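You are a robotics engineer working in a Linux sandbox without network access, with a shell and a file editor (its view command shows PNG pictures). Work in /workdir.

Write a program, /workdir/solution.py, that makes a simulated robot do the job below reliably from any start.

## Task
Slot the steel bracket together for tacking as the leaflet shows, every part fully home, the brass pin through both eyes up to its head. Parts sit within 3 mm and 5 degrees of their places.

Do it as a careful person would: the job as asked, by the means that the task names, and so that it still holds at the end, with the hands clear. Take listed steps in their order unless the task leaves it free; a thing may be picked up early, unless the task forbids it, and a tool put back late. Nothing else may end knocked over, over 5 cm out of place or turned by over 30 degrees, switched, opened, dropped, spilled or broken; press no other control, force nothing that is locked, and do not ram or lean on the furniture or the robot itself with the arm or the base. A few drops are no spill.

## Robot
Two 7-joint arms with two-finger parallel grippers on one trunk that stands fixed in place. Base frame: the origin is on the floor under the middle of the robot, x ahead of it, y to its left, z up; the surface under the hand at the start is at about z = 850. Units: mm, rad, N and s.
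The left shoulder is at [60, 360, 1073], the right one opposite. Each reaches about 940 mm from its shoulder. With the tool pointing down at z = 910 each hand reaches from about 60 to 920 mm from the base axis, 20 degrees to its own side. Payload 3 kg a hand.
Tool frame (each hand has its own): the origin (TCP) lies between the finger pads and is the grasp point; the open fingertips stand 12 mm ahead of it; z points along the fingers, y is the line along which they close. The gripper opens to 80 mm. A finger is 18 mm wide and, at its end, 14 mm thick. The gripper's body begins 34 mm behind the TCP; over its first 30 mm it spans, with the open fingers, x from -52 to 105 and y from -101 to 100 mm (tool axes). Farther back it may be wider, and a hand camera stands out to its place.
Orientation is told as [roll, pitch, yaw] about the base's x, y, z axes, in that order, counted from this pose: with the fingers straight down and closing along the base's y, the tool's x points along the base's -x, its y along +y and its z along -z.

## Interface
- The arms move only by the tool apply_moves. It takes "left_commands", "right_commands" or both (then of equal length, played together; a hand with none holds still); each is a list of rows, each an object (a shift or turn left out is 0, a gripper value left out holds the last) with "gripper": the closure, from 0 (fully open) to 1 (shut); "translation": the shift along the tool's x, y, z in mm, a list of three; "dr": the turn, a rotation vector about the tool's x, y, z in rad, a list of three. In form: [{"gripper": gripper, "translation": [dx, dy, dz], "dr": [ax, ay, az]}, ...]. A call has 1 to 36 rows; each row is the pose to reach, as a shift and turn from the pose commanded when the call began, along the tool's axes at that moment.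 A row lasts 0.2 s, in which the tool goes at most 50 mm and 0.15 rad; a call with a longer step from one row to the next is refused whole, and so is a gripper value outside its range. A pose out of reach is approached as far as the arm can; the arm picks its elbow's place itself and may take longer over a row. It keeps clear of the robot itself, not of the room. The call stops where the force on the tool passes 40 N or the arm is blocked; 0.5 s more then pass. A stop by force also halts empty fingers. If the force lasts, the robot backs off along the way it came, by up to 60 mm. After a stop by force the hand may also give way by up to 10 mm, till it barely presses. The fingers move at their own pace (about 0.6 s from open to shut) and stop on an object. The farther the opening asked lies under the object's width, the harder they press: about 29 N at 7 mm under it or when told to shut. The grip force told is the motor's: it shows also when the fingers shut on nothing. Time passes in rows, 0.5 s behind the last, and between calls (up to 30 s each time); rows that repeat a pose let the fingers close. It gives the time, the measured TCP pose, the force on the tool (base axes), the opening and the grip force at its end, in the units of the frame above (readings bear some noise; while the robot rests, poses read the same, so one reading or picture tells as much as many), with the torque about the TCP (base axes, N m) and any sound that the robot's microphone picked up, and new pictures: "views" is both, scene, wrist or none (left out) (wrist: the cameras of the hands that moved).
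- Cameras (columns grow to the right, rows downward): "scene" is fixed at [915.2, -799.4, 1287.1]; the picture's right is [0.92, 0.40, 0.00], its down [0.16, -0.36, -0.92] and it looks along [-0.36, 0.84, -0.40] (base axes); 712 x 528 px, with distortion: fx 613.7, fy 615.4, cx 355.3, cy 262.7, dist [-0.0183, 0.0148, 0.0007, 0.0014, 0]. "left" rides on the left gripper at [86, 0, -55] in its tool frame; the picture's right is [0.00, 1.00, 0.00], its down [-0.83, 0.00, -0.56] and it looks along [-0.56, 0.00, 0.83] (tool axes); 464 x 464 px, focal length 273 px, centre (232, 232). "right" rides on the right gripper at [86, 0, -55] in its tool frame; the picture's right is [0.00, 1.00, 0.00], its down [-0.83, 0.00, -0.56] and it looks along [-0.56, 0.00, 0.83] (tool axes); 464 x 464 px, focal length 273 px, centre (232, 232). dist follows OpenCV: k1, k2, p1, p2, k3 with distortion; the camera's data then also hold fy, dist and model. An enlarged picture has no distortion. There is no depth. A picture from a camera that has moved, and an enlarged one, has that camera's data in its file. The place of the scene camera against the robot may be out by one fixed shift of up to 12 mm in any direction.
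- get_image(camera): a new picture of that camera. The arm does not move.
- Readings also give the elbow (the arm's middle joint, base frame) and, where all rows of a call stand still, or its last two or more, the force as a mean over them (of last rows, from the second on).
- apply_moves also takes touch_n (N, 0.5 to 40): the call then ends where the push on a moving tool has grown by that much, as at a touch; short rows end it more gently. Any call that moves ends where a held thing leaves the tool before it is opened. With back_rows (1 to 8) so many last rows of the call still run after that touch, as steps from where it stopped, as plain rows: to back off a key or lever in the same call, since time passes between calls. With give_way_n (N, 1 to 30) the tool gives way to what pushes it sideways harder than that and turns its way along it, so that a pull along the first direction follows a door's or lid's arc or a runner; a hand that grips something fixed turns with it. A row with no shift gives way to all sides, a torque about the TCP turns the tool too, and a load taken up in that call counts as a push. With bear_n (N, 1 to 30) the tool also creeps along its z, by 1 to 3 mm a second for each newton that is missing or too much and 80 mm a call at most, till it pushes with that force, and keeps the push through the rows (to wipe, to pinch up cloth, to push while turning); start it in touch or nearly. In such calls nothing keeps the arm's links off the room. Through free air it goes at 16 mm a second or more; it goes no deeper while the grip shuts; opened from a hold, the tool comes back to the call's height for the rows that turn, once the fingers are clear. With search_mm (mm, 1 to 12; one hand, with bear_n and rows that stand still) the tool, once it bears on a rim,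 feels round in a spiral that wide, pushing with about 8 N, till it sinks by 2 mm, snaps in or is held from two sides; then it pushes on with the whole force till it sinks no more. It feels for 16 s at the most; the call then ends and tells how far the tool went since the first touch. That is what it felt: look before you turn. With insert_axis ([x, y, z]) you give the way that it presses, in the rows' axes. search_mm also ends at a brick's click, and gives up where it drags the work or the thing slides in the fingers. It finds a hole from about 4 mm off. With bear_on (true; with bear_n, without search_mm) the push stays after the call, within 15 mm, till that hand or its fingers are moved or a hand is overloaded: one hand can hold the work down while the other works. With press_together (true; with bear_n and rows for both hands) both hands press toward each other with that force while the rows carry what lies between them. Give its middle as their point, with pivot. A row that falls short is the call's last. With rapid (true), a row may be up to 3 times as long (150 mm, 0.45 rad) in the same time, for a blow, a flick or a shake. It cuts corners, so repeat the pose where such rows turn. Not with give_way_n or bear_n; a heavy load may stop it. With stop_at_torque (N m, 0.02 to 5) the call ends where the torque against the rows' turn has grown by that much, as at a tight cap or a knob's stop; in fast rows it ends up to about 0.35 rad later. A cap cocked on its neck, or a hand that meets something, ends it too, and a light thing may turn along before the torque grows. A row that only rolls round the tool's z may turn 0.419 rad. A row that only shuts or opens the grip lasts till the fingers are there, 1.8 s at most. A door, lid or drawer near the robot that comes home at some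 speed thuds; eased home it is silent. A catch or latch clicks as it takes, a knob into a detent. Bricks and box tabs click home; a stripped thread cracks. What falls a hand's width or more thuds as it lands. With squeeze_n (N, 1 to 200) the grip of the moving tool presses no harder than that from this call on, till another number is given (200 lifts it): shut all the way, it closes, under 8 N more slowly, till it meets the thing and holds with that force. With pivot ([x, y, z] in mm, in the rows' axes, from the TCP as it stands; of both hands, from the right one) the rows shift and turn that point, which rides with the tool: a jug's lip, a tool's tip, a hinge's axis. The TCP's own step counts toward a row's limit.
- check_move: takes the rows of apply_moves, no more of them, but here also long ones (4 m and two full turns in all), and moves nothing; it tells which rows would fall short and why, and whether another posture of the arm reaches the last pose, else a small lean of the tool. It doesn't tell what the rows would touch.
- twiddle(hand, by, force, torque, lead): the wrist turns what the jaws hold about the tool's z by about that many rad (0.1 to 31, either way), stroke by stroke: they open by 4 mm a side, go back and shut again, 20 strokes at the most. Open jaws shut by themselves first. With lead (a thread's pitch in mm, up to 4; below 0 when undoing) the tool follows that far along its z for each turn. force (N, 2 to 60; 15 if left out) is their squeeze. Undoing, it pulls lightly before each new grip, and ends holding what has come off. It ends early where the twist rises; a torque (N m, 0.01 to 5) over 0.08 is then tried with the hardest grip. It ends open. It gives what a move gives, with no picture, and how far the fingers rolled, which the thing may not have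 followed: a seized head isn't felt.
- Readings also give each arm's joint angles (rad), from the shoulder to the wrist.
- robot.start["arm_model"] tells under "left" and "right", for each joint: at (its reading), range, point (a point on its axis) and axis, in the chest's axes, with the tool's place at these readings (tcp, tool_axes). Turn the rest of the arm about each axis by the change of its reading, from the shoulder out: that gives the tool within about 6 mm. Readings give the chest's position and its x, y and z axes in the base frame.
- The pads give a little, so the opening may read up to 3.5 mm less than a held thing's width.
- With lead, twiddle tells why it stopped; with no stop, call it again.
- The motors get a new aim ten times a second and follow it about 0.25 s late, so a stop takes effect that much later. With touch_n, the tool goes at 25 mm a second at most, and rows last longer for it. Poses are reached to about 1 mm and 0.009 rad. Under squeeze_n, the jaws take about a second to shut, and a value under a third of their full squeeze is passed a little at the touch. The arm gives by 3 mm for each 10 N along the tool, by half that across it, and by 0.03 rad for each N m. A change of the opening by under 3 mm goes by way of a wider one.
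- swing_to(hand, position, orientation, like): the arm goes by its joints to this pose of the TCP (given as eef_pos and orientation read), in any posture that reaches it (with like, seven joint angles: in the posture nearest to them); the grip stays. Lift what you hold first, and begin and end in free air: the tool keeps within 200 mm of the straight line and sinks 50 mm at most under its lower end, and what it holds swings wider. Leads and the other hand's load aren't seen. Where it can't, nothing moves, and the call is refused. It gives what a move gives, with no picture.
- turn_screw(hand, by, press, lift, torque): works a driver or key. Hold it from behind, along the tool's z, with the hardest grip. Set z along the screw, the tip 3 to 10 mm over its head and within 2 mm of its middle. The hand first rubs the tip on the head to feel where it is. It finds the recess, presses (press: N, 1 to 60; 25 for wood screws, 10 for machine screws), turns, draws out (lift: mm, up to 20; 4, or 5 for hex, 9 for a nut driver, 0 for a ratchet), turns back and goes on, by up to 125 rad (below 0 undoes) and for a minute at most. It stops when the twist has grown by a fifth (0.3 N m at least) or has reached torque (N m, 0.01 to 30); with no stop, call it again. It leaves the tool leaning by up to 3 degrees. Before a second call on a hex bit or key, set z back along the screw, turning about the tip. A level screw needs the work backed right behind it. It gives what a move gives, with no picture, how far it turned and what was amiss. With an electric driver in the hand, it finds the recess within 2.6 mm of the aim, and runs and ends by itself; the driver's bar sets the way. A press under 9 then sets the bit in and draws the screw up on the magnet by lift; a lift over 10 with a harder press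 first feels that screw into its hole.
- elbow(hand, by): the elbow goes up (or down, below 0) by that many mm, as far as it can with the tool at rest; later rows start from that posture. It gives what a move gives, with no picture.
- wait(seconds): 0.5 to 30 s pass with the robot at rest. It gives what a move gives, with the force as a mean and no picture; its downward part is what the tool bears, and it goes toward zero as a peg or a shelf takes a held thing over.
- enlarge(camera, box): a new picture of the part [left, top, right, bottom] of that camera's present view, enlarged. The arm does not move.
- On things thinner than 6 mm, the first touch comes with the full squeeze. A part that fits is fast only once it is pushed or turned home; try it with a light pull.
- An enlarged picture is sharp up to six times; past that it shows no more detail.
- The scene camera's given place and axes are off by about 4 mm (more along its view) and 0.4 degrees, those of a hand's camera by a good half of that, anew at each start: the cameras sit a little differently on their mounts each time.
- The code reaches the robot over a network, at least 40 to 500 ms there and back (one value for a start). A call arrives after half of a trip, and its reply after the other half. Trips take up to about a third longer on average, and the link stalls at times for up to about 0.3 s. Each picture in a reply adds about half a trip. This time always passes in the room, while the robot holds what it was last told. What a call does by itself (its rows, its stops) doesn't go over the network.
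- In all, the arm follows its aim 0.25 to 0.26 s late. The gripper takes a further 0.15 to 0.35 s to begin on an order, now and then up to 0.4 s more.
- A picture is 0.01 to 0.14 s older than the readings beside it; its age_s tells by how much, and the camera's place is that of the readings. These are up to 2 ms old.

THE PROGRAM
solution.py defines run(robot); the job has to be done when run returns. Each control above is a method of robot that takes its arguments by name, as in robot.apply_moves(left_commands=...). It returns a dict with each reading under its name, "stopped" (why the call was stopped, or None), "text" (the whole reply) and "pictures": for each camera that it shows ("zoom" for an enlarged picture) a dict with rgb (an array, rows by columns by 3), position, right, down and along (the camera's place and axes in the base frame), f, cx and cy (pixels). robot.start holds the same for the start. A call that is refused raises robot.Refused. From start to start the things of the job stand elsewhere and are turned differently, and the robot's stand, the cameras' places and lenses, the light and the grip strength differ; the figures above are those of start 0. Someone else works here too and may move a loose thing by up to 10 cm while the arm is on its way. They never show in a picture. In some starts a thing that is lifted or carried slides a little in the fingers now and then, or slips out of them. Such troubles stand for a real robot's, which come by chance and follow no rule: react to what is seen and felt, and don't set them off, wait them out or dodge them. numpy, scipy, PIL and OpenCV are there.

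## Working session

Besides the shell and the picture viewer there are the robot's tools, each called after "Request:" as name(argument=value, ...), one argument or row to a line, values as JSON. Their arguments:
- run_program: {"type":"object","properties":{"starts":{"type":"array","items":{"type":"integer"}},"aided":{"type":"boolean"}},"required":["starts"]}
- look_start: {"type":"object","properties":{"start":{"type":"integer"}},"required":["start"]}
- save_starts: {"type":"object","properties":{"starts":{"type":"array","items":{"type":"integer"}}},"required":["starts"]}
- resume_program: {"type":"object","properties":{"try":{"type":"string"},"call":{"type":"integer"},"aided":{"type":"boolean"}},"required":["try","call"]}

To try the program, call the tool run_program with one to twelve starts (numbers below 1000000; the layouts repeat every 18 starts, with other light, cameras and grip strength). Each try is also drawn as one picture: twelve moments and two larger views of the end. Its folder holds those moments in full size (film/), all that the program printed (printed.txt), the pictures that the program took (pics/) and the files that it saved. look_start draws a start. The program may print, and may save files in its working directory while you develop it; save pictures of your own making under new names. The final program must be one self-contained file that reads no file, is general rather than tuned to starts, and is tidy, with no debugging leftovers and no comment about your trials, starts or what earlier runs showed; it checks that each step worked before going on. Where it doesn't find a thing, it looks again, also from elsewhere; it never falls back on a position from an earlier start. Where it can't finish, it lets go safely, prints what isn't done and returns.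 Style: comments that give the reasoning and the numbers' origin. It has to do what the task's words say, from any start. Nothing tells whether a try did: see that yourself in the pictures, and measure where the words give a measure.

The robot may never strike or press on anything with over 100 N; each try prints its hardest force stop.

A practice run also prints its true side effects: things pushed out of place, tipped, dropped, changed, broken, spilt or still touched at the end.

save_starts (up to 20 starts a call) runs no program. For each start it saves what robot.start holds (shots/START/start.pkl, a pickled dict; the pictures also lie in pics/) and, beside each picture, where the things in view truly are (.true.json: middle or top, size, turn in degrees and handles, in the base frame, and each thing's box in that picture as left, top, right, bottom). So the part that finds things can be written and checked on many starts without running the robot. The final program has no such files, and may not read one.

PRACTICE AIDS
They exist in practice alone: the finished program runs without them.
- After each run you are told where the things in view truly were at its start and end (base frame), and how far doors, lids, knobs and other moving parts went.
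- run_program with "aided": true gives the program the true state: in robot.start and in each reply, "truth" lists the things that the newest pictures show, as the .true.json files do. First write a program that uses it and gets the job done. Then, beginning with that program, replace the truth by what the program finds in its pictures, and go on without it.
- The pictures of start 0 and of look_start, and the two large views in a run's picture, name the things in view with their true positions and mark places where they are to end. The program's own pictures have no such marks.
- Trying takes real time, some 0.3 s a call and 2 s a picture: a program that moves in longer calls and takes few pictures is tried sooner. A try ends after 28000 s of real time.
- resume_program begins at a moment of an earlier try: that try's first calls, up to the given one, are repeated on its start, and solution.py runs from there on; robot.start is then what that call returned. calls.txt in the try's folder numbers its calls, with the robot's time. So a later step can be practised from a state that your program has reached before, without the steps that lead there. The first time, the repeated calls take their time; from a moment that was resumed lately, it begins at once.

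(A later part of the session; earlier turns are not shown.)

```bash
cd /workdir/dev; cat p7_bench.py; cat p5_arm.py
```

```text
# ---------------------------------------------------------------------------
# What is known of the bench, and moving and looking about it.
# ---------------------------------------------------------------------------
HIDDEN = 0.08       # exposure under which a picture tells nothing of a thing
# Where an idle hand waits. The right one leaves room for the left arm over the plate; the left
# one has the bench's monitor beside it.
RESTS = {"right": (280, -550), "left": (350, 378)}
PATIENCE = 2700.0   # seconds; about three times what the moves and looks of the job add up to


def in_place(part, home):
    """Whether the part sits at this pose, by a little less than the task's 3 mm and 5 degrees."""
    errors = [to_twist(inv(home @ symmetry) @ part.T) for symmetry in SYMMETRIES[part.kind]]
    counted = {"boss": [3, 4], "pin": [4, 5]}.get(part.kind, [3, 4, 5])
    return any(norm(e[:3]) < 2.6 and norm(e[counted]) < 0.075 for e in errors)


class Lost(Trouble):
    """A thing is not where it was last seen."""

    def __init__(self, thing):
        super().__init__(f"the {thing.kind} is not where it was")
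        self.thing = thing


class Bench:
    def __init__(self, robot):
        self.arms = [Arm(robot, "right"), Arm(robot, "left")]
        self.rack = self.leaflet = self.fixtures = self.plate = None
        self.parts = []         # the kit without the plate, as far as it is found
        self.clutter = None     # a chart of the table's holes and stains
        self.last_seen = []     # where the parts that are missing now were
        self.unsearched = collections.defaultdict(lambda: np.ones(CHART.shape[:2]))     # a chart for each kind

    def mind_time(self):
        if max(arm.time for arm in self.arms) > PATIENCE:
            raise Stuck("it is taking too long")

    def things(self, *but):
        return [t for t in [self.rack, self.leaflet, self.fixtures, self.plate] + self.parts if t and t not in but]

    def bodies(self, *but):
        return [t.body for t in self.things(self.fixtures, *but)]

    def loose(self, kind=None):
        return [p for p in self.parts if p.seat is None and kind in (None, p.kind)]

    def seated(self, kind=None):
        return [p for p in self.parts if p.seat is not None and kind in (None, p.kind)]

    def free_seats(self, kind):
        return [seat for seat in SEATS[kind] if not any(p.seat is seat for p in self.seated(kind))]

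    def riders(self, carrier):
        """The parts that go along with the plate or with the rack."""
        if carrier is self.plate:
            return self.seated()
        return [p for p in self.loose() if self.to_rack(point_of(p.middle)) < 0
                and all(p is not arm.part for arm in self.arms)]

    def carry(self, carrier, T):
        for part in self.riders(carrier):
            part.T = T @ inv(carrier.T) @ part.T
        carrier.T = T

    def to_tall_things(self, points):
        """How far points of the table are before the fixtures and before the leaflet."""
        leaflet = stance_of(self.leaflet.T)
        return np.minimum(self.to_fixtures(points), -((points - leaflet[0]) / leaflet[1]).imag)

    def to_fixtures(self, points):
        bench = stance_of(self.fixtures.T)
        return FIXTURES_X - ((points - bench[0]) / bench[1]).real

    def to_edge(self, points):
        bench = stance_of(self.fixtures.T)
        local = (points - bench[0]) / bench[1]
        return np.minimum(local.real - EDGE_X, local.imag - EDGE_Y)

    def to_rack(self, points):
        return outside(stance_of(self.rack.T), points, RACK_HALF)

    def clearance(self, points):
        return np.min([self.to_rack(points), self.to_tall_things(points), self.to_edge(points)], axis=0)

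    # -- moving --------------------------------------------------------------
    def overhead(self, arm, T):
        """T, raised till the hand and its load are 20 mm above everything in the kit."""
        top = max([t.points[:, 2].max() for t in self.parts if t is not arm.part] + [TABLE_Z + 40])
        points = hand_points(FULL_GAP)
        if arm.part:
            points = np.vstack([points, apply(arm.grip, arm.part.edges)])
        return raised(T, max(0.0, top + 20 - apply(T, points)[:, 2].min()))

    def route(self, arm, T):
        """Waypoints up, across and down to T, round the leaflet if need be."""
        start, end = self.overhead(arm, arm.aim), self.overhead(arm, T)

        def nearer(pose):
            return shift(*-130 * level(arm.bearing(pose[:3, 3]))) @ raised(pose, 30)
        routes = [[], [nearer(start)], [nearer(end)], [nearer(start), nearer(end)]]
        room = Room(self.things(arm.part))
        best = (-np.inf, [])
        for route in routes:
            poses = arm.path([start] + route + [end], 60)
            poses = [arm.drawn_in(p) for p in poses if p[2, 3] > min(start[2, 3], end[2, 3]) - 1]
            best = max(best, (min(room(arm, p, arm.gap) for p in poses), route), key=lambda r: r[0])
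            if best[0] > 12:
                break
        return [start] * bool(start[2, 3] > arm.aim[2, 3] + 1) + best[1] + [end] * bool(end[2, 3] > T[2, 3] + 1) + [T]

    def follow(self, arm, route, **options):
        """Moves along route(). Many long moves can wind the arm up; then it is unwound and tries again."""
        stopped = arm.move(*route(), **options)
        if stopped and arm.wound_up():
            self.unwind(arm)
            stopped = arm.move(*route(), **options)
        self.expect(arm, stopped)

    def unwind(self, arm):
        note("UNWIND", arm.side, arm.joints, arm.pose[:3, 3])
        arm.move(arm.drawn_in(raised(arm.aim, max(0.0, TABLE_Z + 300 - arm.aim[2, 3]))), step=20)   # as far as it can
        self.expect(arm, None)
        if self.overhead(arm, arm.pose)[2, 3] > arm.pose[2, 3] + 10:
            raise Trouble(f"the {arm.side} arm cannot rise")
        arm.swing_back()

    def travel(self, arm, T, **options):
        for other in self.arms:
            if other is not arm and not other.part:
                self.stand_by(other)
        self.follow(arm, lambda: self.route(arm, T), **options)

    def expect(self, arm, stopped):
        """Checks after a move that the hand got there and still has its load."""
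        if arm.part and arm.gap < arm.width - 4.5:
            part, arm.part = arm.part, None
            note("DROPPED", part.kind, arm.pose[:3, 3], arm.lag, stopped)
            part.T = shift(*-arm.lag) @ part.T      # a slip is reported that much later
            self.last_seen.append(point_of(part.middle + 70 * unit((part.origin - part.T)[:3, 3])))     # or more
            # It has fallen straight back, or into its seat, or else to the table under the hand.
            T = min([part.origin] + [self.plate.T @ seat for seat in self.free_seats(part.kind)],
                    key=lambda T: norm(T[:2, 3] - part.place[:2]))
            part.T = T if norm(T[:2, 3] - part.place[:2]) < 30 else raised(part.T, TABLE_Z - part.points[:, 2].min())
            arm.set_gap(min(arm.width + 10, FULL_GAP))
            raise Lost(part)
        if stopped:
            raise Trouble(f"the {arm.side} arm did not get there ({stopped})")

    def stand_by(self, arm):
        """Takes the arm up and to its own side, out of the other's way."""
        rest = tool_down(*RESTS[arm.side], TABLE_Z + 300, 0)

        def route():
            above = arm.drawn_in(raised(arm.aim, max(0.0, TABLE_Z + 210 - arm.aim[2, 3])))
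            return self.overhead(arm, arm.aim), above, rest
        if norm(arm.pose[:3, 3] - rest[:3, 3]) > 30:
            self.follow(arm, route)

    # -- looking -------------------------------------------------------------
    def viewpoint(self, arm, point, twist, distance, leans=(0, 0.15, 0.3, 0.45, 0.6), lowest=0.0):
        """A free pose that faces the point, the hand turned by twist from the arm's line."""
        bearing, room = arm.bearing(point), Room(self.things(arm.part))
        for further, lean in itertools.product((0, 50, 100, 150), leans):
            T = arm.facing(point, distance + further, bearing + twist, lean * level(bearing))
            if (T[2, 3] >= lowest and np.allclose(self.overhead(arm, T), T) and arm.reaches(T)
                    and room(arm, T, FULL_GAP) >= ROOMY):
                return T
        return None

    def look(self, arm, T, points=None):
        self.travel(arm, T, rest=3, gap=None if arm.part else FULL_GAP)
        return arm.picture(points)

    def close_looks(self, thing, count, margin=25):
        """Enlarged pictures from the sides that show most of the thing."""
        options, others = [], self.bodies(thing)
        for arm, twist in itertools.product(self.arms, np.arange(-2, 5) * 0.75):
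            T = self.viewpoint(arm, thing.middle, np.sign(arm.mid_twist) * twist, 170)
            if T is not None:
                seen = exposure([arm.view(T)], *thing.body, others) / np.sqrt(norm(T[:3, 3] - thing.middle))
                options.append((seen * (1 if arm.calibrated else 0.5), arm, twist, T))
        pictures = []
        while options and len(pictures) < count:
            _, arm, twist, T = max(options, key=lambda option: option[0])
            options = [option for option in options if option[1] is arm and abs(option[2] - twist) > 1]
            self.calibrate(arm)
            pictures.append(self.look(arm, T, widened(thing.points, margin)))
        if not pictures:
            raise Trouble(f"no camera gets near the {thing.kind}")
        return pictures

    def calibrate(self, arm):
        """Finds the camera's true seat by looking at the plate with the hand turned all round."""
        if arm.calibrated:
            return
        pictures, sign = [], np.sign(arm.mid_twist)
        for twist, distance in ((-1.4, 230), (0, 400), (0, 220), (1.5, 230), (3.0, 230)):
            T = self.viewpoint(arm, self.plate.place, sign * twist, distance)
            if T is not None:
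                pictures.append(self.look(arm, T, self.plate.points))
        solved = solve_mount(pictures, self.plate.T, self.bodies(self.plate))
        note("mount", arm.side, len(pictures), solved and to_twist(solved[0]))
        if solved is None:
            raise Lost(self.plate)
        arm.mount[:], arm.calibrated = solved[0], True
        self.carry(self.plate, solved[1])

    def sight(self, pictures, thing, slide=7.0, spin=0.08):
        """Measures a resting thing anew, near where it was; None if the pictures do not show it."""
        others = self.bodies(thing)
        seen = exposure(pictures, *thing.body, others)
        if seen < (2 * HIDDEN if thing is self.plate else HIDDEN):
            note("hidden", thing.kind, seen)
            return None
        round_ = thing.kind == "boss" and abs(thing.T[2, 2]) > 0.8
        spans = in_plane(thing.T, UP, slide, 0 if round_ else spin)
        # From one picture, height and pitch are known better beforehand than they can be seen.
        if thing in (self.plate, self.rack):
            slack = (1, 1, 1, 1e-4, 1e-4, 1e-4)
        elif thing.kind in RAIL_LENGTH and thing.T[2, 2] > 0.8:     # it may lean in its slot
            slack = (1, 1, 0.03, 0.03, 1e-4, 1e-4)
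        else:
            slack = (0.03, 0.03, 0.03, 0.002, 0.002, 0.002)
        # It is taken to have stayed unless it fits clearly better elsewhere.
        T = refine(pictures, *thing.body, others, np.maximum(spans / 7, slack))
        quality = support(pictures, thing.shape, T, others)
        moved = fit(pictures, *thing.body, others, spans, slack)
        if moved[1] > quality + 0.03:
            T, quality = moved
        note("sight", thing.kind, to_twist(inv(thing.T) @ T), quality, "exposure", seen)
        if quality < (FAINT if thing is self.rack else FOUND):
            raise Lost(thing)
        if thing in (self.plate, self.rack):
            self.carry(thing, raised(T, thing.T[2, 3] - T[2, 3]))
        else:
            thing.T = T
        return T

    def sight_load(self, arm, pictures):
        """Measures how the part lies in the fingers: it may have slid between the pads."""
        part, T = arm.part, arm.pose @ arm.grip
        others, across = self.bodies(part), arm.pose[:3, 1]
        if exposure(pictures, *part.body, others) < HIDDEN:
            note("load hidden", exposure(pictures, *part.body, others))
            return
        # A sheet is seen edge on, so only its corners tell where it is between the pads. Each
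        # further freedom is therefore granted only if the corners then fit clearly better.
        plane = in_plane(T, across, 1, 0)
        slack = np.where(in_plane(T, across, 1, 1) > 0, [0.25] * 3 + [0.002] * 3, [0.5] * 3 + [0.004] * 3)
        found = refine(pictures, part.shape, T, others, slack)
        best = support(pictures, part.shape, found, others, plane)
        for spans, lead in ((plane * (7, 7, 0, 0, 0, 0), 0.05), (plane * 7, 0.12)):
            other = fit(pictures, part.shape, T, others, spans, slack)[0]
            quality = support(pictures, part.shape, other, others, plane)
            if quality > best + lead:
                found, best = other, quality
        note("load", part.kind, to_twist(inv(T) @ found), best)
        part.T, arm.grip = found, inv(arm.pose) @ found

    # -- finding -------------------------------------------------------------
    def sweep(self, round_):
        """Pictures of the whole table, from above all that stands on it; each round from other places."""
        aside, twist = 70 * np.exp(2.4j * round_) * (round_ > 0), 0.5 * np.sin(2.4 * round_)
        pictures = []
        for k, spot in ((1, 750 + 100j), (0, 560), (0, 620 - 300j), (0, 800 - 150j)):
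            arm, spot = self.arms[k], spot + aside
            T = self.viewpoint(arm, np.array([spot.real, spot.imag, TABLE_Z]), twist, 420,
                               (-0.3, -0.15, 0, 0.15), TABLE_Z + 290)
            if T is not None:
                pictures.append(self.look(arm, T))
        return pictures

    def find_rack(self, pictures):
        spans = (8, 8, 0, 0, 0, 0.04)
        guesses = scan(pictures, SHAPES["rack"][0], TABLE_Z + BOARD, 2)
        shape = joined([t.body for t in [self.rack] + self.riders(self.rack)]) if self.rack else SHAPES["kit"]
        T, quality = best_fit(pictures, shape, [T @ half for T in guesses for half in HALF_TURNS], [], spans)
        note("rack", T[:2, 3], heading(T), quality)
        if quality < FAINT:
            raise Trouble("the rack is not to be seen")
        T[2, 3] = TABLE_Z + BOARD
        if self.rack:
            return self.carry(self.rack, T)
        # The leaflet stands behind the rack's far end.
        others = [(shape, T)]
        guess = search(pictures, SHAPES["leaflet"], T @ shift(190, 210, -BOARD), others, (90, 45, 0, 0, 0, 0.12), 4)[0]
        leaflet, quality = fit(pictures, SHAPES["leaflet"], guess, others, spans)
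        note("leaflet", to_twist(inv(T) @ leaflet), quality)
        if quality < FAINT:
            raise Trouble("the leaflet is not to be seen")
< truncated lines 292-375 >
...0:     # it may have slid in the eyes
            spans = (18, 2, 2, 0, 0, 0)
        elif part.kind in RAIL_LENGTH and self.to_rack(point_of(part.place)) < 0:      # or along its rails
            spans = (42, 6, 9, 0, 0, 0)
        T = search(pictures, part.shape, part.T, others, spans, 1.5)[0]
        T, quality = fit(pictures, part.shape, T, others, (2, 2, 2, 0.06, 0.06, 0.06), (1, 1, 1, 0.05, 0.05, 0.05))
        quality *= part.kind in ("boss", "pin") or possible(part.shape, T, others)
        note("examined", part.kind, len(pictures), T[:3, 3], T[:3, 2], quality)
        if quality < SURE + 0.15:
            fallen = recognise(pictures, part.kind, part.middle, heading(self.rack.T), others)
            note("  or fallen", fallen[0][:3, 3], fallen[0][:3, 2], fallen[1])
            if fallen[1] > quality + 0.03:
                T, quality = fallen
        part.seat = None
        if quality < (FOUND if part.kind in ("boss", "pin") else SURE):
            self.last_seen.append(point_of(part.middle))
            return self.parts.remove(part)
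        part.T = T
        for seat in self.free_seats(part.kind):
            if in_place(part, self.plate.T @ seat):
                part.seat = seat

    def survey(self, doubtful=()):
        """Finds the rack and the plate, looks again at the doubtful parts, and finds those that are missing."""
        for round_ in range(3):
            pictures = self.sweep(round_)
            try:
                self.find_rack(pictures)
                before = self.plate and self.plate.T
                self.find_plate(pictures)
                self.calibrate(self.arms[0])
                self.sight([p for p in pictures if p.mount is self.arms[0].mount], self.rack, 8, 0.03)
                self.clutter = knots(pictures, self.bodies(), TABLE_Z)[0]
                if before is not None and norm(before - self.plate.T) > 15:
                    # A boss may have gone along with the plate, or have been pushed by it.
                    self.last_seen += [point_of(boss.place) for boss in self.loose("boss")]
                    self.parts = [p for p in self.parts if p not in self.loose("boss")]
                for part in doubtful:
                    if part in self.parts:
                        self.examine(part)
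                # Bosses come first, since another part may have come to rest on one.
                for kind in sorted(set(self.missing()), key=lambda kind: (kind != "boss", kind)):
                    self.find_stray(pictures, kind)
                if self.missing():
                    raise Trouble(f"a {self.missing()[0]} is not to be seen")
                self.unsearched.clear()
                return self.last_seen.clear()
            except Trouble as trouble:
                note("survey:", trouble)
                reason = str(trouble)
        raise Stuck(reason)


# ---------------------------------------------------------------------------
# The arms.
# ---------------------------------------------------------------------------
DOWN = np.diag([-1.0, 1.0, -1.0, 1.0])     # the tool at orientation [0, 0, 0]
FULL_GAP = 80.0
TIP = 12.0              # fingertips ahead of the TCP
LENS = shift(85.6, 0, -54.7) @ turn(y=-0.597) @ turn(z=PI / 2)     # the camera on the hand, nominally
STRETCH = 692.0         # shoulder to wrist: check_move finds the arm stretched at 695


def tool_down(x, y, z, yaw, lean=(0.0, 0.0)):
    """A tool pose. lean: the way that the fingers point off the vertical, its length in rad."""
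    return shift(x, y, z) @ turn(lean[1], -lean[0]) @ turn(z=yaw) @ DOWN


@functools.lru_cache(maxsize=None)
def fingers(gap):
    """Both fingers in the tool frame: the pad, and the shank that slants outward behind it."""
    side = [(0, TIP), (0, -7), (9, -22), (9, -35), (26, -35), (26, -22), (14.5, -7), (14.5, TIP)]
    outline = np.array(side, float) + [gap / 2, 0]
    frame = np.array([[0, 0, 1, 0], [1, 0, 0, 0], [0, 1, 0, 0], [0, 0, 0, 1.0]])
    return [Prism(outline, -9, 9, frame=half @ frame, step=4.0) for half in HALF_TURNS]


# The rest of the hand, from the task's figures and side views: the body, the
# box on its back, the camera on its stalk, and the round flange.
HAND = [
    Prism([(19, -34), (-19, -34), (-27, -75), (-32, -130), (32, -130), (27, -75)], -101, 101,
          frame=turn(x=PI / 2), step=8.0),
    block(26, 36, -82, -45, x=-40, step=8.0),
    Prism([(96, -50), (73, -67), (28, -88), (28, -100), (85, -87), (109, -70)], -14, 14,
          frame=turn(x=PI / 2), step=8.0),
    Prism(circle(110, n=12), -200, -105, step=25.0)]


class Trouble(Exception):
    """A step did not work; the message says how."""


class Stuck(Exception):
    """There is no point in trying again."""


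class Arm:
    def __init__(self, robot, side):
        self.robot, self.side = robot, side
        start = robot.start
        self.shoulder = np.array(start["chest position"]) + (
            np.array(start["arm_model"][side]["point"][0]) @ np.array(start["chest axes"]))
        # The last joint's range is lopsided; this is its middle, as a turn from the arm's plane.
        self.mid_twist = 0.78 if side == "right" else -0.78
        self.mount = np.eye(4)
        self.calibrated = False
        self.part = None        # the thing in the fingers
        self.grip = None        # its pose in the tool frame
        self.width = None       # and its width between the pads
        self.bias = np.zeros(3)
        self._read(start)
        self.aim = self.pose    # rows count from the commanded pose, so it is kept here
        self.lag = np.zeros(3)  # the way that it went in the last 0.7 s of a call that was cut short
        self._align(Picture(start["pictures"][side], self.mount), 1.0)

    def _read(self, reply):
        def get(name):
            return reply[f"{self.side}_{name}"]
        self.pose = shift(*(get("eef_pos") + self.bias))
        self.pose[:3, :3] = Rotation.from_euler("xyz", get("orientation")).as_matrix()
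        self.pose = self.pose @ DOWN
        self.force = np.array(reply.get(f"{self.side}_mean force", get("wrist_force")), float)  # DEV
        self.gap, self.joints, self.time = float(get("finger_gap")), np.array(get("joint angles")), reply["time_s"]
        if self.part:
            self.part.T = self.pose @ self.grip

    def _align(self, picture, share):
        """The pose reading is about 1 mm out against the camera's place, which is the finer of the two."""
        tool = picture.given @ inv(LENS)
        change = share * (tool[:3, 3] - self.pose[:3, 3])
        self.bias, self.aim, self.pose = self.bias + change, shift(*change) @ self.aim, tool
        if self.part:
            self.part.T = self.pose @ self.grip

    # -- reach ---------------------------------------------------------------
    def posture(self, T):
        """Wrist point, forearm direction, mm of stretch to spare, rad of twist to spare.

        Lengths are those of arm_model: upper arm 327, forearm 393, the wrist
        point 207 behind the TCP and 88 to the side. The elbow is taken to be up.
        """
        z = T[:3, 2]
        behind = T[:3, 3] - 207 * z
        wrist = behind - 88 * unit((behind - self.shoulder) * [1, 1, 0])
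        for _ in range(2):
            span = norm(wrist - self.shoulder)
            out = (wrist - self.shoulder) / span
            bend = np.arccos(np.clip((393 ** 2 + span ** 2 - 327 ** 2) / (2 * 393 * span), -1, 1))
            forearm = np.cos(bend + 0.21) * out - np.sin(bend + 0.21) * unit(UP - out[2] * out)
            link = unit(forearm - (forearm @ z) * z)
            wrist = behind - 88 * link
        twist = np.arctan2(-link @ T[:3, 1], -link @ T[:3, 0])
        span = norm(wrist - self.shoulder)
        # Near the robot's own trunk, or with the tool in line with the forearm, it moves badly.
        cramped = min(span - 280, 600 * (0.96 - forearm @ z))
        return wrist, forearm, min(STRETCH - span, cramped), 2.65 - abs(wrap(twist - self.mid_twist))

    def reaches(self, *poses):
        return all(min(self.posture(T)[2:]) >= 0 for T in poses)

    def bearing(self, point):
        """The angle of the level direction from the shoulder to the point."""
        return np.arctan2(point[1] - self.shoulder[1], point[0] - self.shoulder[0])

    def distance(self, points):
        return norm(np.asarray(points)[..., :2] - self.shoulder[:2], axis=-1)

    def drawn_in(self, T):
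        """The pose, moved toward the shoulder as far as the arm's length asks."""
        for _ in range(3):
            wrist = self.posture(T)[0]
            excess = norm(wrist - self.shoulder) - STRETCH
            if excess <= 0:
                break
            T = shift(*-(excess + 1) * level(self.bearing(wrist))) @ T
        return T

    def coordinates(self, T):
        """Position, yaw and lean, with the yaw counted so that it never crosses the joint's stop."""
        z = T[:3, 2]
        lean = unit(z[:2]) * np.arccos(np.clip(-z[2], -1, 1))
        yaw = heading(inv(turn(lean[1], -lean[0])) @ T @ DOWN)
        middle = self.bearing(T[:3, 3] - 207 * z) + self.mid_twist
        return np.r_[T[:3, 3], middle + wrap(yaw - middle), lean]

    # -- moving --------------------------------------------------------------
    def play(self, poses, gap=None, **options):
        """One call through these poses. Returns why it was stopped, or None."""
        rows = []
        for T in poses:
            twist = to_twist(inv(self.aim) @ T)
            rows.append({"translation": twist[:3].tolist(), "dr": twist[3:].tolist()})
        if gap is not None:
            rows[0]["gripper"] = float(np.clip(1 - gap / FULL_GAP, 0, 1))
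        try:
            reply = self.robot.apply_moves(**{f"{self.side}_commands": rows}, **options)
        except self.robot.Refused as refusal:
            return f"refused: {refusal}"
        self._read(reply)
        self.reply = reply  # DEV
        places = np.array([T[:3, 3] for T in poses])
        row = norm(places - self.pose[:3, 3], axis=1).argmin()
        earlier = places[np.maximum([row - 4, row - 3], 0)].mean(0)
        self.lag = (places[row] - earlier) * (norm(places[row] - places[-1]) > 1)
        # The motors' aim moves in steps of 1 mm and 0.009 rad. Small differences are those
        # steps and are averaged; after a stop or a large difference the reading is the aim.
        error = to_twist(inv(poses[-1]) @ self.pose)
        share = np.full(6, 0.25)
        if norm(error[3:]) > 0.015:
            share[:] = 1
        elif reply["stopped"] or "bear_n" in options or norm(error[:3]) > 2:
            share[:3] = 1
        self.aim = poses[-1] @ from_twist(share * error)
        return reply["stopped"]

    def path(self, waypoints, step):
        """Poses through the waypoints, with a gentle start and end to each leg."""
        poses, here = [], self.coordinates(self.aim)
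        for T in waypoints:
            there = self.coordinates(T)
            d = there - here
            length = max(norm(d[:3]) / step, norm(d[3:]) / 0.13)
            count = int(np.ceil(length + 1)) if length > 0.5 else 1
            speeds = np.ones(count)
            speeds[[0, -1]] = 0.5
            for s in np.cumsum(speeds) / speeds.sum():
                c = here + s * d
                poses.append(tool_down(*c[:4], c[4:]))
            here = there
        return poses

    def move(self, *waypoints, step=40.0, rest=0, gap=None, **options):
        """Moves through the waypoints; `rest` more rows let the arm settle."""
        poses = self.path(waypoints, step)
        poses = [self.drawn_in(T) if step > 30 else T for T in poses[:-1]] + poses[-1:] * (1 + rest)
        for k in range(0, len(poses), 36):
            stopped = self.play(poses[k:k + 36], gap, **options)
            if stopped and "left the tool" in stopped and not self.part:    # late news of a load already missed
                stopped = self.play(poses[k:k + 36], gap, **options)
            if stopped:
                return stopped
            if norm(self.pose[:3, 3] - poses[k:k + 36][-1][:3, 3]) > 15:
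                return "the arm fell short"
        return None

    def wound_up(self):
        """Whether a joint that turns about the arm's length is at its stop, 2.86 rad in arm_model."""
        return np.abs(self.joints[[0, 2, 4]]).max() > 2.83

    def swing_back(self):
        """Goes by the joints into the first posture, at a height that leaves room for the swing's sag."""
        position, orientation, joints = (list(self.robot.start[f"{self.side}_{name}"])
                                         for name in ("eef_pos", "orientation", "joint angles"))
        position[2] = TABLE_Z + 330
        try:
            self._read(self.robot.swing_to(hand=self.side, position=position, orientation=orientation, like=joints))
        except self.robot.Refused as refusal:
            raise Trouble(f"the {self.side} arm cannot be unwound ({refusal})")
        self.aim = self.pose

    def set_gap(self, gap):
        self.play([self.aim], gap)

    def hold(self, part, plan):
        """Notes that the jaws have shut on the part as planned; they square it up to themselves."""
        x, _, z, _, pitch, _ = to_twist(inv(self.pose) @ part.T @ inv(plan.grip))
        self.part, self.width, self.grip = part, plan.width, shift(x, 0, z) @ turn(y=pitch) @ plan.grip

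    # -- looking -------------------------------------------------------------
    def view(self, T):
        """What the camera would show with the tool at T."""
        whole = self.robot.start["pictures"][self.side]
        blockers = [(fingers(round(self.gap)) + HAND[:1], T)]
        if self.part:
            blockers.append((self.part.shape, T @ self.grip))
        return View(T @ LENS, whole["f"], np.shape(whole["rgb"])[1::-1], self.mount, blockers)

    def picture(self, points=None):
        """A new picture; with points, enlarged as far as keeps them all in it."""
        view, box = self.view(self.pose), None
        if points is not None:
            size = view.size.min()
            uv = np.clip(view.project(points), 0, size)
            side = int(np.clip(np.ptp(uv, axis=0).max() + 24, size / 6, size))
            corner = np.clip((uv.min(0) + uv.max(0) - side) / 2, 0, size - side).astype(int)
            if side < 0.9 * size:
                box = [int(v) for v in (*corner, *(corner + side))]
        if box:
            data = self.robot.enlarge(camera=self.side, box=box)["pictures"]["zoom"]
        else:
            data = self.robot.get_image(camera=self.side)["pictures"][self.side]
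        picture = Picture(data, self.mount)
        self._align(picture, 0.5)
        picture.blockers = self.view(self.pose).blockers[:1]
        return picture

    def facing(self, point, distance, yaw, lean):
        """The tool pose that has the point in the middle of the picture."""
        R = tool_down(0, 0, 0, yaw, lean)
        return shift(*(point - apply(R @ LENS, [0, 0, distance]))) @ R
```

```bash
cd /workdir/dev; cat p6_plan.py
```

```text
# ---------------------------------------------------------------------------
# Planning: which arm takes a part, and how.
# ---------------------------------------------------------------------------
ROOMY = 20.0        # more room than this is not measured


@functools.lru_cache(maxsize=None)
def hand_points(gap):
    return np.vstack([prism.edges[:, :3] for prism in fingers(gap) + HAND])


class Room:
    """Tells how near the hand and the wrist come to these things and to the table."""

    def __init__(self, things, table=True):
        self.floor = TABLE_Z if table else -np.inf
        self.solids = [(prism, thing.T, apply(thing.T, prism.edges[:, :3]))
                       for thing in things for prism in thing.shape]
        self.low = np.reshape([edges.min(0) for _, _, edges in self.solids], (-1, 3))
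        self.high = np.reshape([edges.max(0) for _, _, edges in self.solids], (-1, 3))
        self.known = {}

    def __call__(self, arm, T, gap):
        wrist, forearm = arm.posture(T)[:2]
        # The wrist and the forearm are taken as balls of 62 mm radius.
        balls = np.vstack([wrist - np.outer([0, 60, 120, 180], forearm), apply(T, [0, 0, -207])])
        pieces = [(apply(T, piece.edges[:, :3]), 0, piece) for piece in fingers(round(gap)) + HAND]
        room = ROOMY
        for points, radius, piece in pieces + [(balls, 62, None)]:
            columns = points.T.copy()
            low, high = columns.min(1) - radius, columns.max(1) + radius
            room = min(room, low[2] - self.floor)
            for k in np.flatnonzero(((self.low < high + room) & (self.high > low - room)).all(1)):
                prism, pose, edges = self.solids[k]
                room = min(room, prism.distance(pose, points, room + radius).min() - radius)
                if piece:
                    room = min(room, piece.distance(T, edges, room).min())
        return room

    def blinds(self, T):
        """Whether something stands between the hand's camera and its TCP."""
        eye = (T @ LENS)[:3, 3]
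        return any(prism.hides(pose, eye, T[None, :3, 3])[0]
                   for (prism, pose, _), top in zip(self.solids, self.high[:, 2]) if top > T[2, 3])

    def strain(self, arm, T, gap):
        """The cost of going straight down to this tool pose; infinite if it cannot be done."""
        key = (arm.side, gap, (np.round(T, 2) + 0.0).tobytes())
            stretch, twist = np.min([arm.posture(raised(T, h))[2:] for h in (0, 80)], axis=0)
            spare = self(arm, T, gap) if min(stretch, twist) >= 0 else 0
            if spare > 1:
                spare = min(spare, *(self(arm, raised(T, h), gap) for h in (15, 35, 60)))
            self.known[key] = np.inf if spare <= 1 else (
                12 * max(0, 1 / spare - 1 / 7) + 0.1 * max(0, 20 - stretch) + 6 * max(0, 0.3 - twist)
                + 20 * self.blinds(T))

    def taking(self, arm, T, width):
        """The cost of taking a part of this width at the tool pose: the jaws must also be free to shut."""
        cost = self.strain(arm, T, opening(width))
        if cost < np.inf and abs(T[2, 1]) > 0.1:
            cost = max(cost, self.strain(arm, just_before(T), opening(width)))
        return cost if cost < np.inf and self(arm, T, width) > 1 else np.inf


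# A hold: the TCP's place in the part's frame with y along the jaws' closing line, the width
# between the pads, a cost that ranks the holds of one kind, and by how many degrees the hand
# may swing about the closing line.
Hold = collections.namedtuple("Hold", "frame width cost swing", defaults=[175])
HOLDS = {
    # The pads end 12 mm under the TCP and are flat up to 7 mm above it. The high holds are
    # for when a neighbour has fallen against the part.
    "web": [Hold(shift(z=39), SHEET, 0), Hold(shift(z=50), SHEET, 60, 0)],
    "rib": [Hold(shift(z=38), SHEET, 0), Hold(shift(z=51), SHEET, 60, 0)],
    # No finger fits between a gusset and the webs, so it is held beyond their ends.
    "gusset": [Hold(flat(7, 0, 23, yaw), SHEET, 0) for yaw in (0, PI)],
    "lug": [Hold(shift(z=35), SHEET, 0), Hold(shift(z=43), SHEET, 60, 0)],
    # Off its middle, so that the fingertips pass between two ribs; higher if it lies on the table.
    "deck": [Hold(shift(x, 0, 7), 56, 0) for x in (-15, 15)]
    + [Hold(shift(x, 0, z), 56, 2 * z - 20 + abs(x) / 5) for x in (0, -15, 15) for z in (13.5, 15.5)],
    # A leaning hand needs a higher hold. Those beside the axis suit a boss on its side or its head. With
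    # the last two sets the fingertips get at one that lies against an edge, or is almost out of reach.
    "boss": [Hold(shift(z=14), 24, 0), Hold(shift(z=17.5), 24, 3)]
    + [Hold(shift(x, 0, z), 24, 6) for x in (-5, 5) for z in (10.5, -3)]
    + [Hold(shift(side * x, 0, 7) @ turn(y=side * PI / 2), 24, 3 * x, 40) for side in (-1, 1) for x in (8, 10.5, 13)]
    + [Hold(shift(x, 0, 10) @ turn(y=x / 12), 24, 30, 5) for x in (-10, 10)],
    # By the head, best with the point toward the camera.
    "pin": [Hold(flat(-12, 0, z, yaw), 20, cost + 2 * z) for yaw, cost in ((PI, 0), (0, 35)) for z in (2, 4.5)],
}
PIN_BY_ITS_ENDS = [Hold(flat(13.5, 0, z, yaw), 67, z - 5) for z in (5, 7.5) for yaw in (-PI / 2, PI / 2)] + [
    Hold(flat(13.5, y, z, yaw + off), 67, 40 + z + abs(y) + 30 * abs(off), 15)      # if it lies against a rail
    for y in (0, -3, 3) for z in (7.5, 10) for yaw in (-PI / 2, PI / 2) for off in (0, -0.07, 0.07, -0.14, 0.14)]
BOSS_BY_ITS_ENDS = [Hold(shift(z=3) @ turn(x=side * PI / 2) @ shift(z=5), 21, 3) for side in (-1, 1)]


def by_edges(closing, width, *points):
    """Holds on two edges of a lying sheet, closing at this angle to its z through each of the points.

    The fingertips, or their corners if the hand is pitched, go so deep beyond the sheet's middle
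    plane; at 1.5 they stay as far above what it lies on.
    """
    return [Hold(shift(x, 0, z) @ turn(y=closing) @ turn(x=face * PI / 2) @ turn(z=flip) @ shift(z=-depth)
                 @ turn(y=pitch) @ shift(-9 * np.sign(pitch), 0, TIP), width, cost + 2 * k + 40 * abs(pitch), 0)
            for k, (x, z) in enumerate(points) for face in (-1, 1) for flip in (0, PI)
            for depth, cost in ((8, 4), (4, 6), (1.5, 10), (0.5, 12))
            for pitch in (0, -0.3, 0.3, -0.6, 0.6) if depth > 1 or not pitch]


def by_faces(*points):
    return [Hold(flat(x, 0, z, yaw), SHEET, 2 * k) for k, (x, z) in enumerate(points) for yaw in (0, PI)]


def by_rim(kind):
    """Holds on the faces all round a small sheet, the fingertips so far over its rim, for one that is wedged."""
    rim, holds = Thing(kind, np.eye(4)).edges * [1, 0, 1], []
    for k, depth, flip in itertools.product(range(16), (14, 9), (0, PI)):
        R = turn(y=k * PI / 8)
        outmost = rim[rim @ R[:3, 2] > (rim @ R[:3, 2]).max() - 0.5].mean(0)
        holds.append(Hold(shift(*outmost) @ R @ flat(0, 0, TIP - depth, flip), SHEET, 60 - 2 * depth, 10))
    return holds


# A sheet that has fallen is taken as it lies or stands, and passed on to be held along its top. The
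# plain holds leave room for that; after the others it may have to be laid down and taken anew.
PLAIN_HOLDS = {"web": by_edges(0, 50, (0, 25)), "rib": by_edges(0, 50, (0, 25)), "deck": HOLDS["deck"],
               "gusset": by_edges(PI / 2, 40, (1, 9)), "lug": by_edges(PI / 2, 40, (0, 11))}
# In the slanting holds, one pad meets the corners opposite the gusset's slope or the lug's rounding.
OTHER_HOLDS = {
    "web": by_edges(0, 65, (TAB_X, 25), (12, 25), (32, 25)) + by_edges(0, 50, (42, 25))
    + by_faces((20, 40), (20, 10), (48, 38), (48, 12)),
    "rib": by_edges(0, 50, (8, 25), (18, 25), (26, 25)) + by_faces((0, 38), (0, 12), (38, 12), (22, 38)),
    "gusset": by_edges(PI / 2, 40, (1, 18), (1, 0)) + by_edges(0, 51.5, (-7, 18.25), (-13, 18.25))
    + by_edges(0.793, 40.8, (-2.1, 12), (-6.3, 16.3)) + by_faces((-8, 32), (-8, 6), (10, 8)) + by_rim("gusset"),
    "lug": by_edges(PI / 2, 40, (0, 22), (0, 1)) + by_edges(0, 51.5, (0, 18.25)) + by_edges(0.58, 51, (-1.2, 18.2))
    + by_faces((0, 34), (0, 4), (10, 14)) + by_rim("lug"),
    "deck": [Hold(shift(x, 0, z), 56, z + 6) for x in (-30, 30) for z in (7, 13.5, 15.5)],
}
FALLEN_HOLDS = {kind: holds + [hold._replace(cost=hold.cost + 4) for hold in OTHER_HOLDS[kind]]
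                for kind, holds in PLAIN_HOLDS.items()}
TOP_HOLDS = {"web": by_faces((20, 40), (32, 40), (44, 40)), "rib": by_faces((14, 40), (22, 36), (32, 24)),
             "gusset": by_faces((-2, 28), (-8, 35), (-11, 40)), "lug": by_faces((0, 35), (0, 39), (10, 38))}
Plan = collections.namedtuple("Plan", "cost arm turned grip width goal")
Solid = collections.namedtuple("Solid", "shape T")
STEEPEST = 0.9      # at a greater lean the hand's back would be on the table
APART = 3.0         # the least room between the two hands when they pass a part


def opening(width):
    """The gap for going down round a part: 8 mm to spare on each side, 5 round a flat one that cannot wobble."""
    return width + (16 if width < 30 else 10)


def just_before(T):
    """Where the fingers begin their last 12 mm to T. If the jaws' line slopes, that is not straight above."""
    return shift(*12 * unit(UP - T[2, 1] * T[:3, 1])) @ T


def lean_of(T):
    return np.arccos(np.clip(-T[2, 2], -1, 1))


def takes(thing, holds):
    """The ways to hold the thing, the best first: cost, its pose, the tool's pose in its frame, width."""
    found = []
    for hold, symmetry in itertools.product(holds, SYMMETRIES[thing.kind]):
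        turned = thing.T @ symmetry
        for pitch in np.radians(np.arange(-hold.swing, hold.swing + 1, 5)):
            tool = hold.frame @ turn(y=pitch) @ DOWN
            T = turned @ tool
            # A boss would roll from between sloping jaws, and no part may reach up to the palm.
            if (lean_of(T) < STEEPEST and (thing.kind != "boss" or abs(T[2, 1]) < 0.13)
                    and (hold.width > SHEET or HAND[0].distance(tool, thing.edges, 3).min() > 2)):
                found.append((hold.cost + 15 * lean_of(T), turned, tool, hold.width))
    return sorted(found, key=lambda take: take[0])


def plan_transfer(arms, thing, goals, obstacles, holds=None):
    """The easiest way to bring the thing to one of the goals (poses), or None."""
    room, best = Room(obstacles), Plan(np.inf, *[None] * 5)
    for base, turned, tool, width in takes(thing, holds or HOLDS[thing.kind]):
        if base >= best.cost:
            break
        for arm in arms:
            take = turned @ tool
            cost = base + 0.5 * (not arm.calibrated) + room.taking(arm, take, width)
            for goal in goals if cost < best.cost else []:
                put = goal @ tool
                if lean_of(put) < STEEPEST:
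                    total = cost + 5 * lean_of(put) + 0.5 * abs(arm.coordinates(put)[3] - arm.coordinates(take)[3])
                    if total < best.cost:
                        total += room.strain(arm, put, width + 10)
                    if total < best.cost:
                        best = Plan(total, arm, turned, inv(tool), width, goal)
    return best if best.arm else None


def meeting(giver, giving, taking, spot, yaw):
    """The part's pose at which two tools (given in its frame) form a V over the spot, each on its own side."""
    across, down = unit(giving[:3, 2] - taking[:3, 2]), unit(giving[:3, 2] + taking[:3, 2])
    onward = level(yaw - np.sign(giver.shoulder[1]) * PI / 2)
    R = np.eye(4)
    R[:3, :3] = np.c_[onward, -UP, np.cross(onward, -UP)] @ np.c_[across, down, np.cross(across, down)].T
    return shift(*spot) @ R @ shift(*-giving[:3, 3])


def plan_lifts(arms, thing, room, holds=FALLEN_HOLDS):
    """The ways to get hold of a fallen part, the best holds first."""
    for (base, turned, tool, width), arm in itertools.product(takes(thing, holds[thing.kind]), arms):
        cost = base + room.taking(arm, turned @ tool, width)
        if cost < np.inf:
            yield Plan(cost, arm, turned, inv(tool), width, None)


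def levelled(part):
    """The flat part's pose after the least turn about its middle that makes it level."""
    normal = (part.T @ part.shape[0].frame)[:3, 2]
    axis = unit(np.cross(normal, UP)) * np.copysign(1, normal[2])
    return shift(*part.middle) @ turn(*axis * np.arccos(min(abs(normal[2]), 1))) @ shift(*-part.middle) @ part.T


def pushing_poses(part, ahead):
    """Poses of the shut hand just behind a lying part, each with a cost, from which a push in this
    direction passes through the part's middle, so that it slides without turning."""
    prism = part.shape[0]
    normal = (part.T @ prism.frame)[:3, 2]
    rim, outward = apply(part.T, prism.edges[:, :3]) - part.middle, prism.edges[:, 9:12] @ part.T[:3, :3].T
    rim -= np.outer(rim @ normal, normal)
    aside = np.abs(np.cross(rim, ahead)[:, 2])
    # The fingertips hold without slipping up to 0.6 rad off an edge's normal. They are best set
    # square to the edge; square to their way, they also catch a corner.
    facing = (outward @ ahead < -np.cos(0.6)) & (aside < 7)
    edge, corner = (np.argmin(np.where(near, rim @ ahead, np.inf)) for near in (facing, aside < 9))
    touches = [(0, edge, unit(outward[edge] * [1, 1, 0]))] if facing.any() else []
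    if touches or aside[corner] < 6:
        touches.append((8, corner, -ahead))
    for (cost, k, back), quarter in itertools.product(touches, range(4)):
        contact = part.middle + ahead * (rim[k] @ back) / (ahead @ back) + rim[k, 2] * UP
        across = np.cross(UP, back)
        for lean in (0 * back, 0.3 * back, -0.3 * back, 0.2 * across, -0.2 * across):
            R = tool_down(0, 0, 0, np.arctan2(back[1], back[0]) + quarter * PI / 2, lean)
            tips = apply(R, hand_points(0))
            lowest = tips[:, 2].min()
            front = (tips[tips[:, 2] < lowest + 8] @ back).min()
            # They reach down to 1.8 mm above a sheet's underside, or farther where it overhangs.
            for depth in (1.2, 5):
                yield cost + 10 * norm(lean), shift(*contact + (3 - front) * back - (lowest + depth) * UP) @ R


def plan_handover(arms, thing, goals, obstacles, spot):
    """How one hand takes a fallen sheet and passes it to the other over the spot, which brings it
    upright to one of the goals: a Plan for each hand, or None."""
    room = Room(obstacles)
    seconds = takes(Thing(thing.kind, np.eye(4)), TOP_HOLDS[thing.kind])
    for first in sorted(itertools.islice(plan_lifts(arms, thing, room), 30), key=lambda plan: plan.cost):
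        giver, giving = first.arm, inv(first.grip)
        taker = next(arm for arm in arms if arm is not giver)
        for (cost, turned, tool, width), yaw in itertools.product(seconds, (0, 0.5, -0.5)):
            taking = turned @ tool
            # Each hand leans by half the angle between them.
            if not np.cos(2 * STEEPEST) < giving[:3, 2] @ taking[:3, 2] < 0.7:
                continue
            T = meeting(giver, giving, taking, spot, yaw)
            poses = [[T @ pose @ shift(z=-back) for back in (0, 25, 90)] for pose in (giving, taking)]
            if not (giver.reaches(*poses[0]) and taker.reaches(*poses[1])):
                continue
            other = Room([Solid(fingers(opening(first.width)) + fingers(first.width) + HAND, poses[0][0])])
            if (all(other(taker, pose, opening(width)) > APART for pose in poses[1])
                    and min(room(giver, poses[0][0], first.width), room(taker, poses[1][0], width)) >= ROOMY):
                strain, goal = min(((room.strain(taker, goal @ tool, width + 10), goal) for goal in goals),
                                   key=lambda option: option[0])
                if strain < np.inf:
                    return first._replace(goal=T), Plan(cost + strain, taker, T @ turned, inv(tool), width, goal)
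    return None


# ---------------------------------------------------------------------------
# The plate is often too far off for upright hands. It is too wide to grip, so it
# is slid: both fingertips rake it by an edge, or one hooks into a hole and tows it.
# On the table a point is a complex number, and a stance is a pair of them: a middle
# and a unit turn.
# ---------------------------------------------------------------------------
EASY_REACH = 750.0      # from the shoulder; an upright hand gets to 765 at carrying height


def point_of(v):
    return v[0] + 1j * v[1]


def stance_of(T):
    return np.array([point_of(T[:2, 3]), np.exp(1j * heading(T))])


def pose_of(stance, z):
    return flat(stance[0].real, stance[0].imag, z, np.angle(stance[1]))


def placed(stances, points):
    """Where these points of a body lie, in each of its stances."""
    return stances[..., :1] + stances[..., 1:] * np.asarray(points)


def outside(stances, points, half=(100, 65)):
    """How far the points lie outside a rectangle (the plate) in these stances."""
    local = (points - stances[..., 0]) / stances[..., 1]
    x, y = np.abs(local.real) - half[0], np.abs(local.imag) - half[1]
    return np.hypot(np.maximum(x, 0), np.maximum(y, 0)) + np.minimum(np.maximum(x, y), 0)


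PLATE_RIM = np.concatenate([np.linspace(point_of(a), point_of(b), 6, endpoint=False) for a, b in zip(
    rectangle(200, 130), np.roll(rectangle(200, 130), -1, 0))])


# The legs: the point that is drawn and its way, both in the plate's frame, and 1 for a hook.
# A rake keeps the plate straight within a quarter radian of the edge's normal. A hook creeps
# out over some 200 mm, and would jackknife the plate if it pushed.
LEGS = np.array(
    [(edge, -edge / abs(edge) * length * np.exp(1j * off), 0)
     for edge in (100, -100, 65j, -65j) for length in (40, 90, 150) for off in (-0.25, 0, 0.25)]
    + [(hole, hole / abs(hole) * length * np.exp(1j * off), 1)
       for hole in (point_of(HOLE), -point_of(HOLE)) for length in (50, 100) for off in np.arange(-6, 7) * 0.3])


def towed(stances, legs, steps=6):
    """The plate's stances along a leg. Hooked, it trails like a cart on a shaft of 165 mm, as measured."""
    spin, track = stances[..., 1], []
    points, ways, hooks = legs[..., 0], legs[..., 1] * spin, legs[..., 2].real
    start = stances[..., 0] + spin * points
    for k in range(1, steps + 1):
        spin = spin * np.exp(1j * hooks * (ways / steps / (spin * points) * np.abs(points)).imag / 165)
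        track.append(np.stack([start + ways * k / steps - spin * points, spin], -1))
    return np.stack(track, -2)


def towing_pose(plate, leg, off, lean, flip, roll):
    """The open hand's pose at the start of a leg, for the plate at this pose.

    It leans against the way; off turns it from there, flip puts its camera on the upper side.
    """
    point, way, hooks = leg
    against = np.angle(-way if hooks else point) + off
    R = tool_down(0, 0, 0, against + flip, lean * level(against)) @ turn(x=roll)
    corners = apply(R, [[x, y, TIP] for x in (-9, 9) for y in (-47.25, 47.25)])
    lowest = corners[corners[:, 2] < corners[:, 2].min() + 0.1].mean(0)
    # A hook's tip slants, so it starts 2 mm short of the hole's middle; a rake starts 8 mm behind the edge.
    aside = -2 * level(against) if hooks else 8 * level(against) + (2.8 - SLAB) * UP
    return plate @ shift(point.real, point.imag) @ shift(*(aside - lowest)) @ R
```

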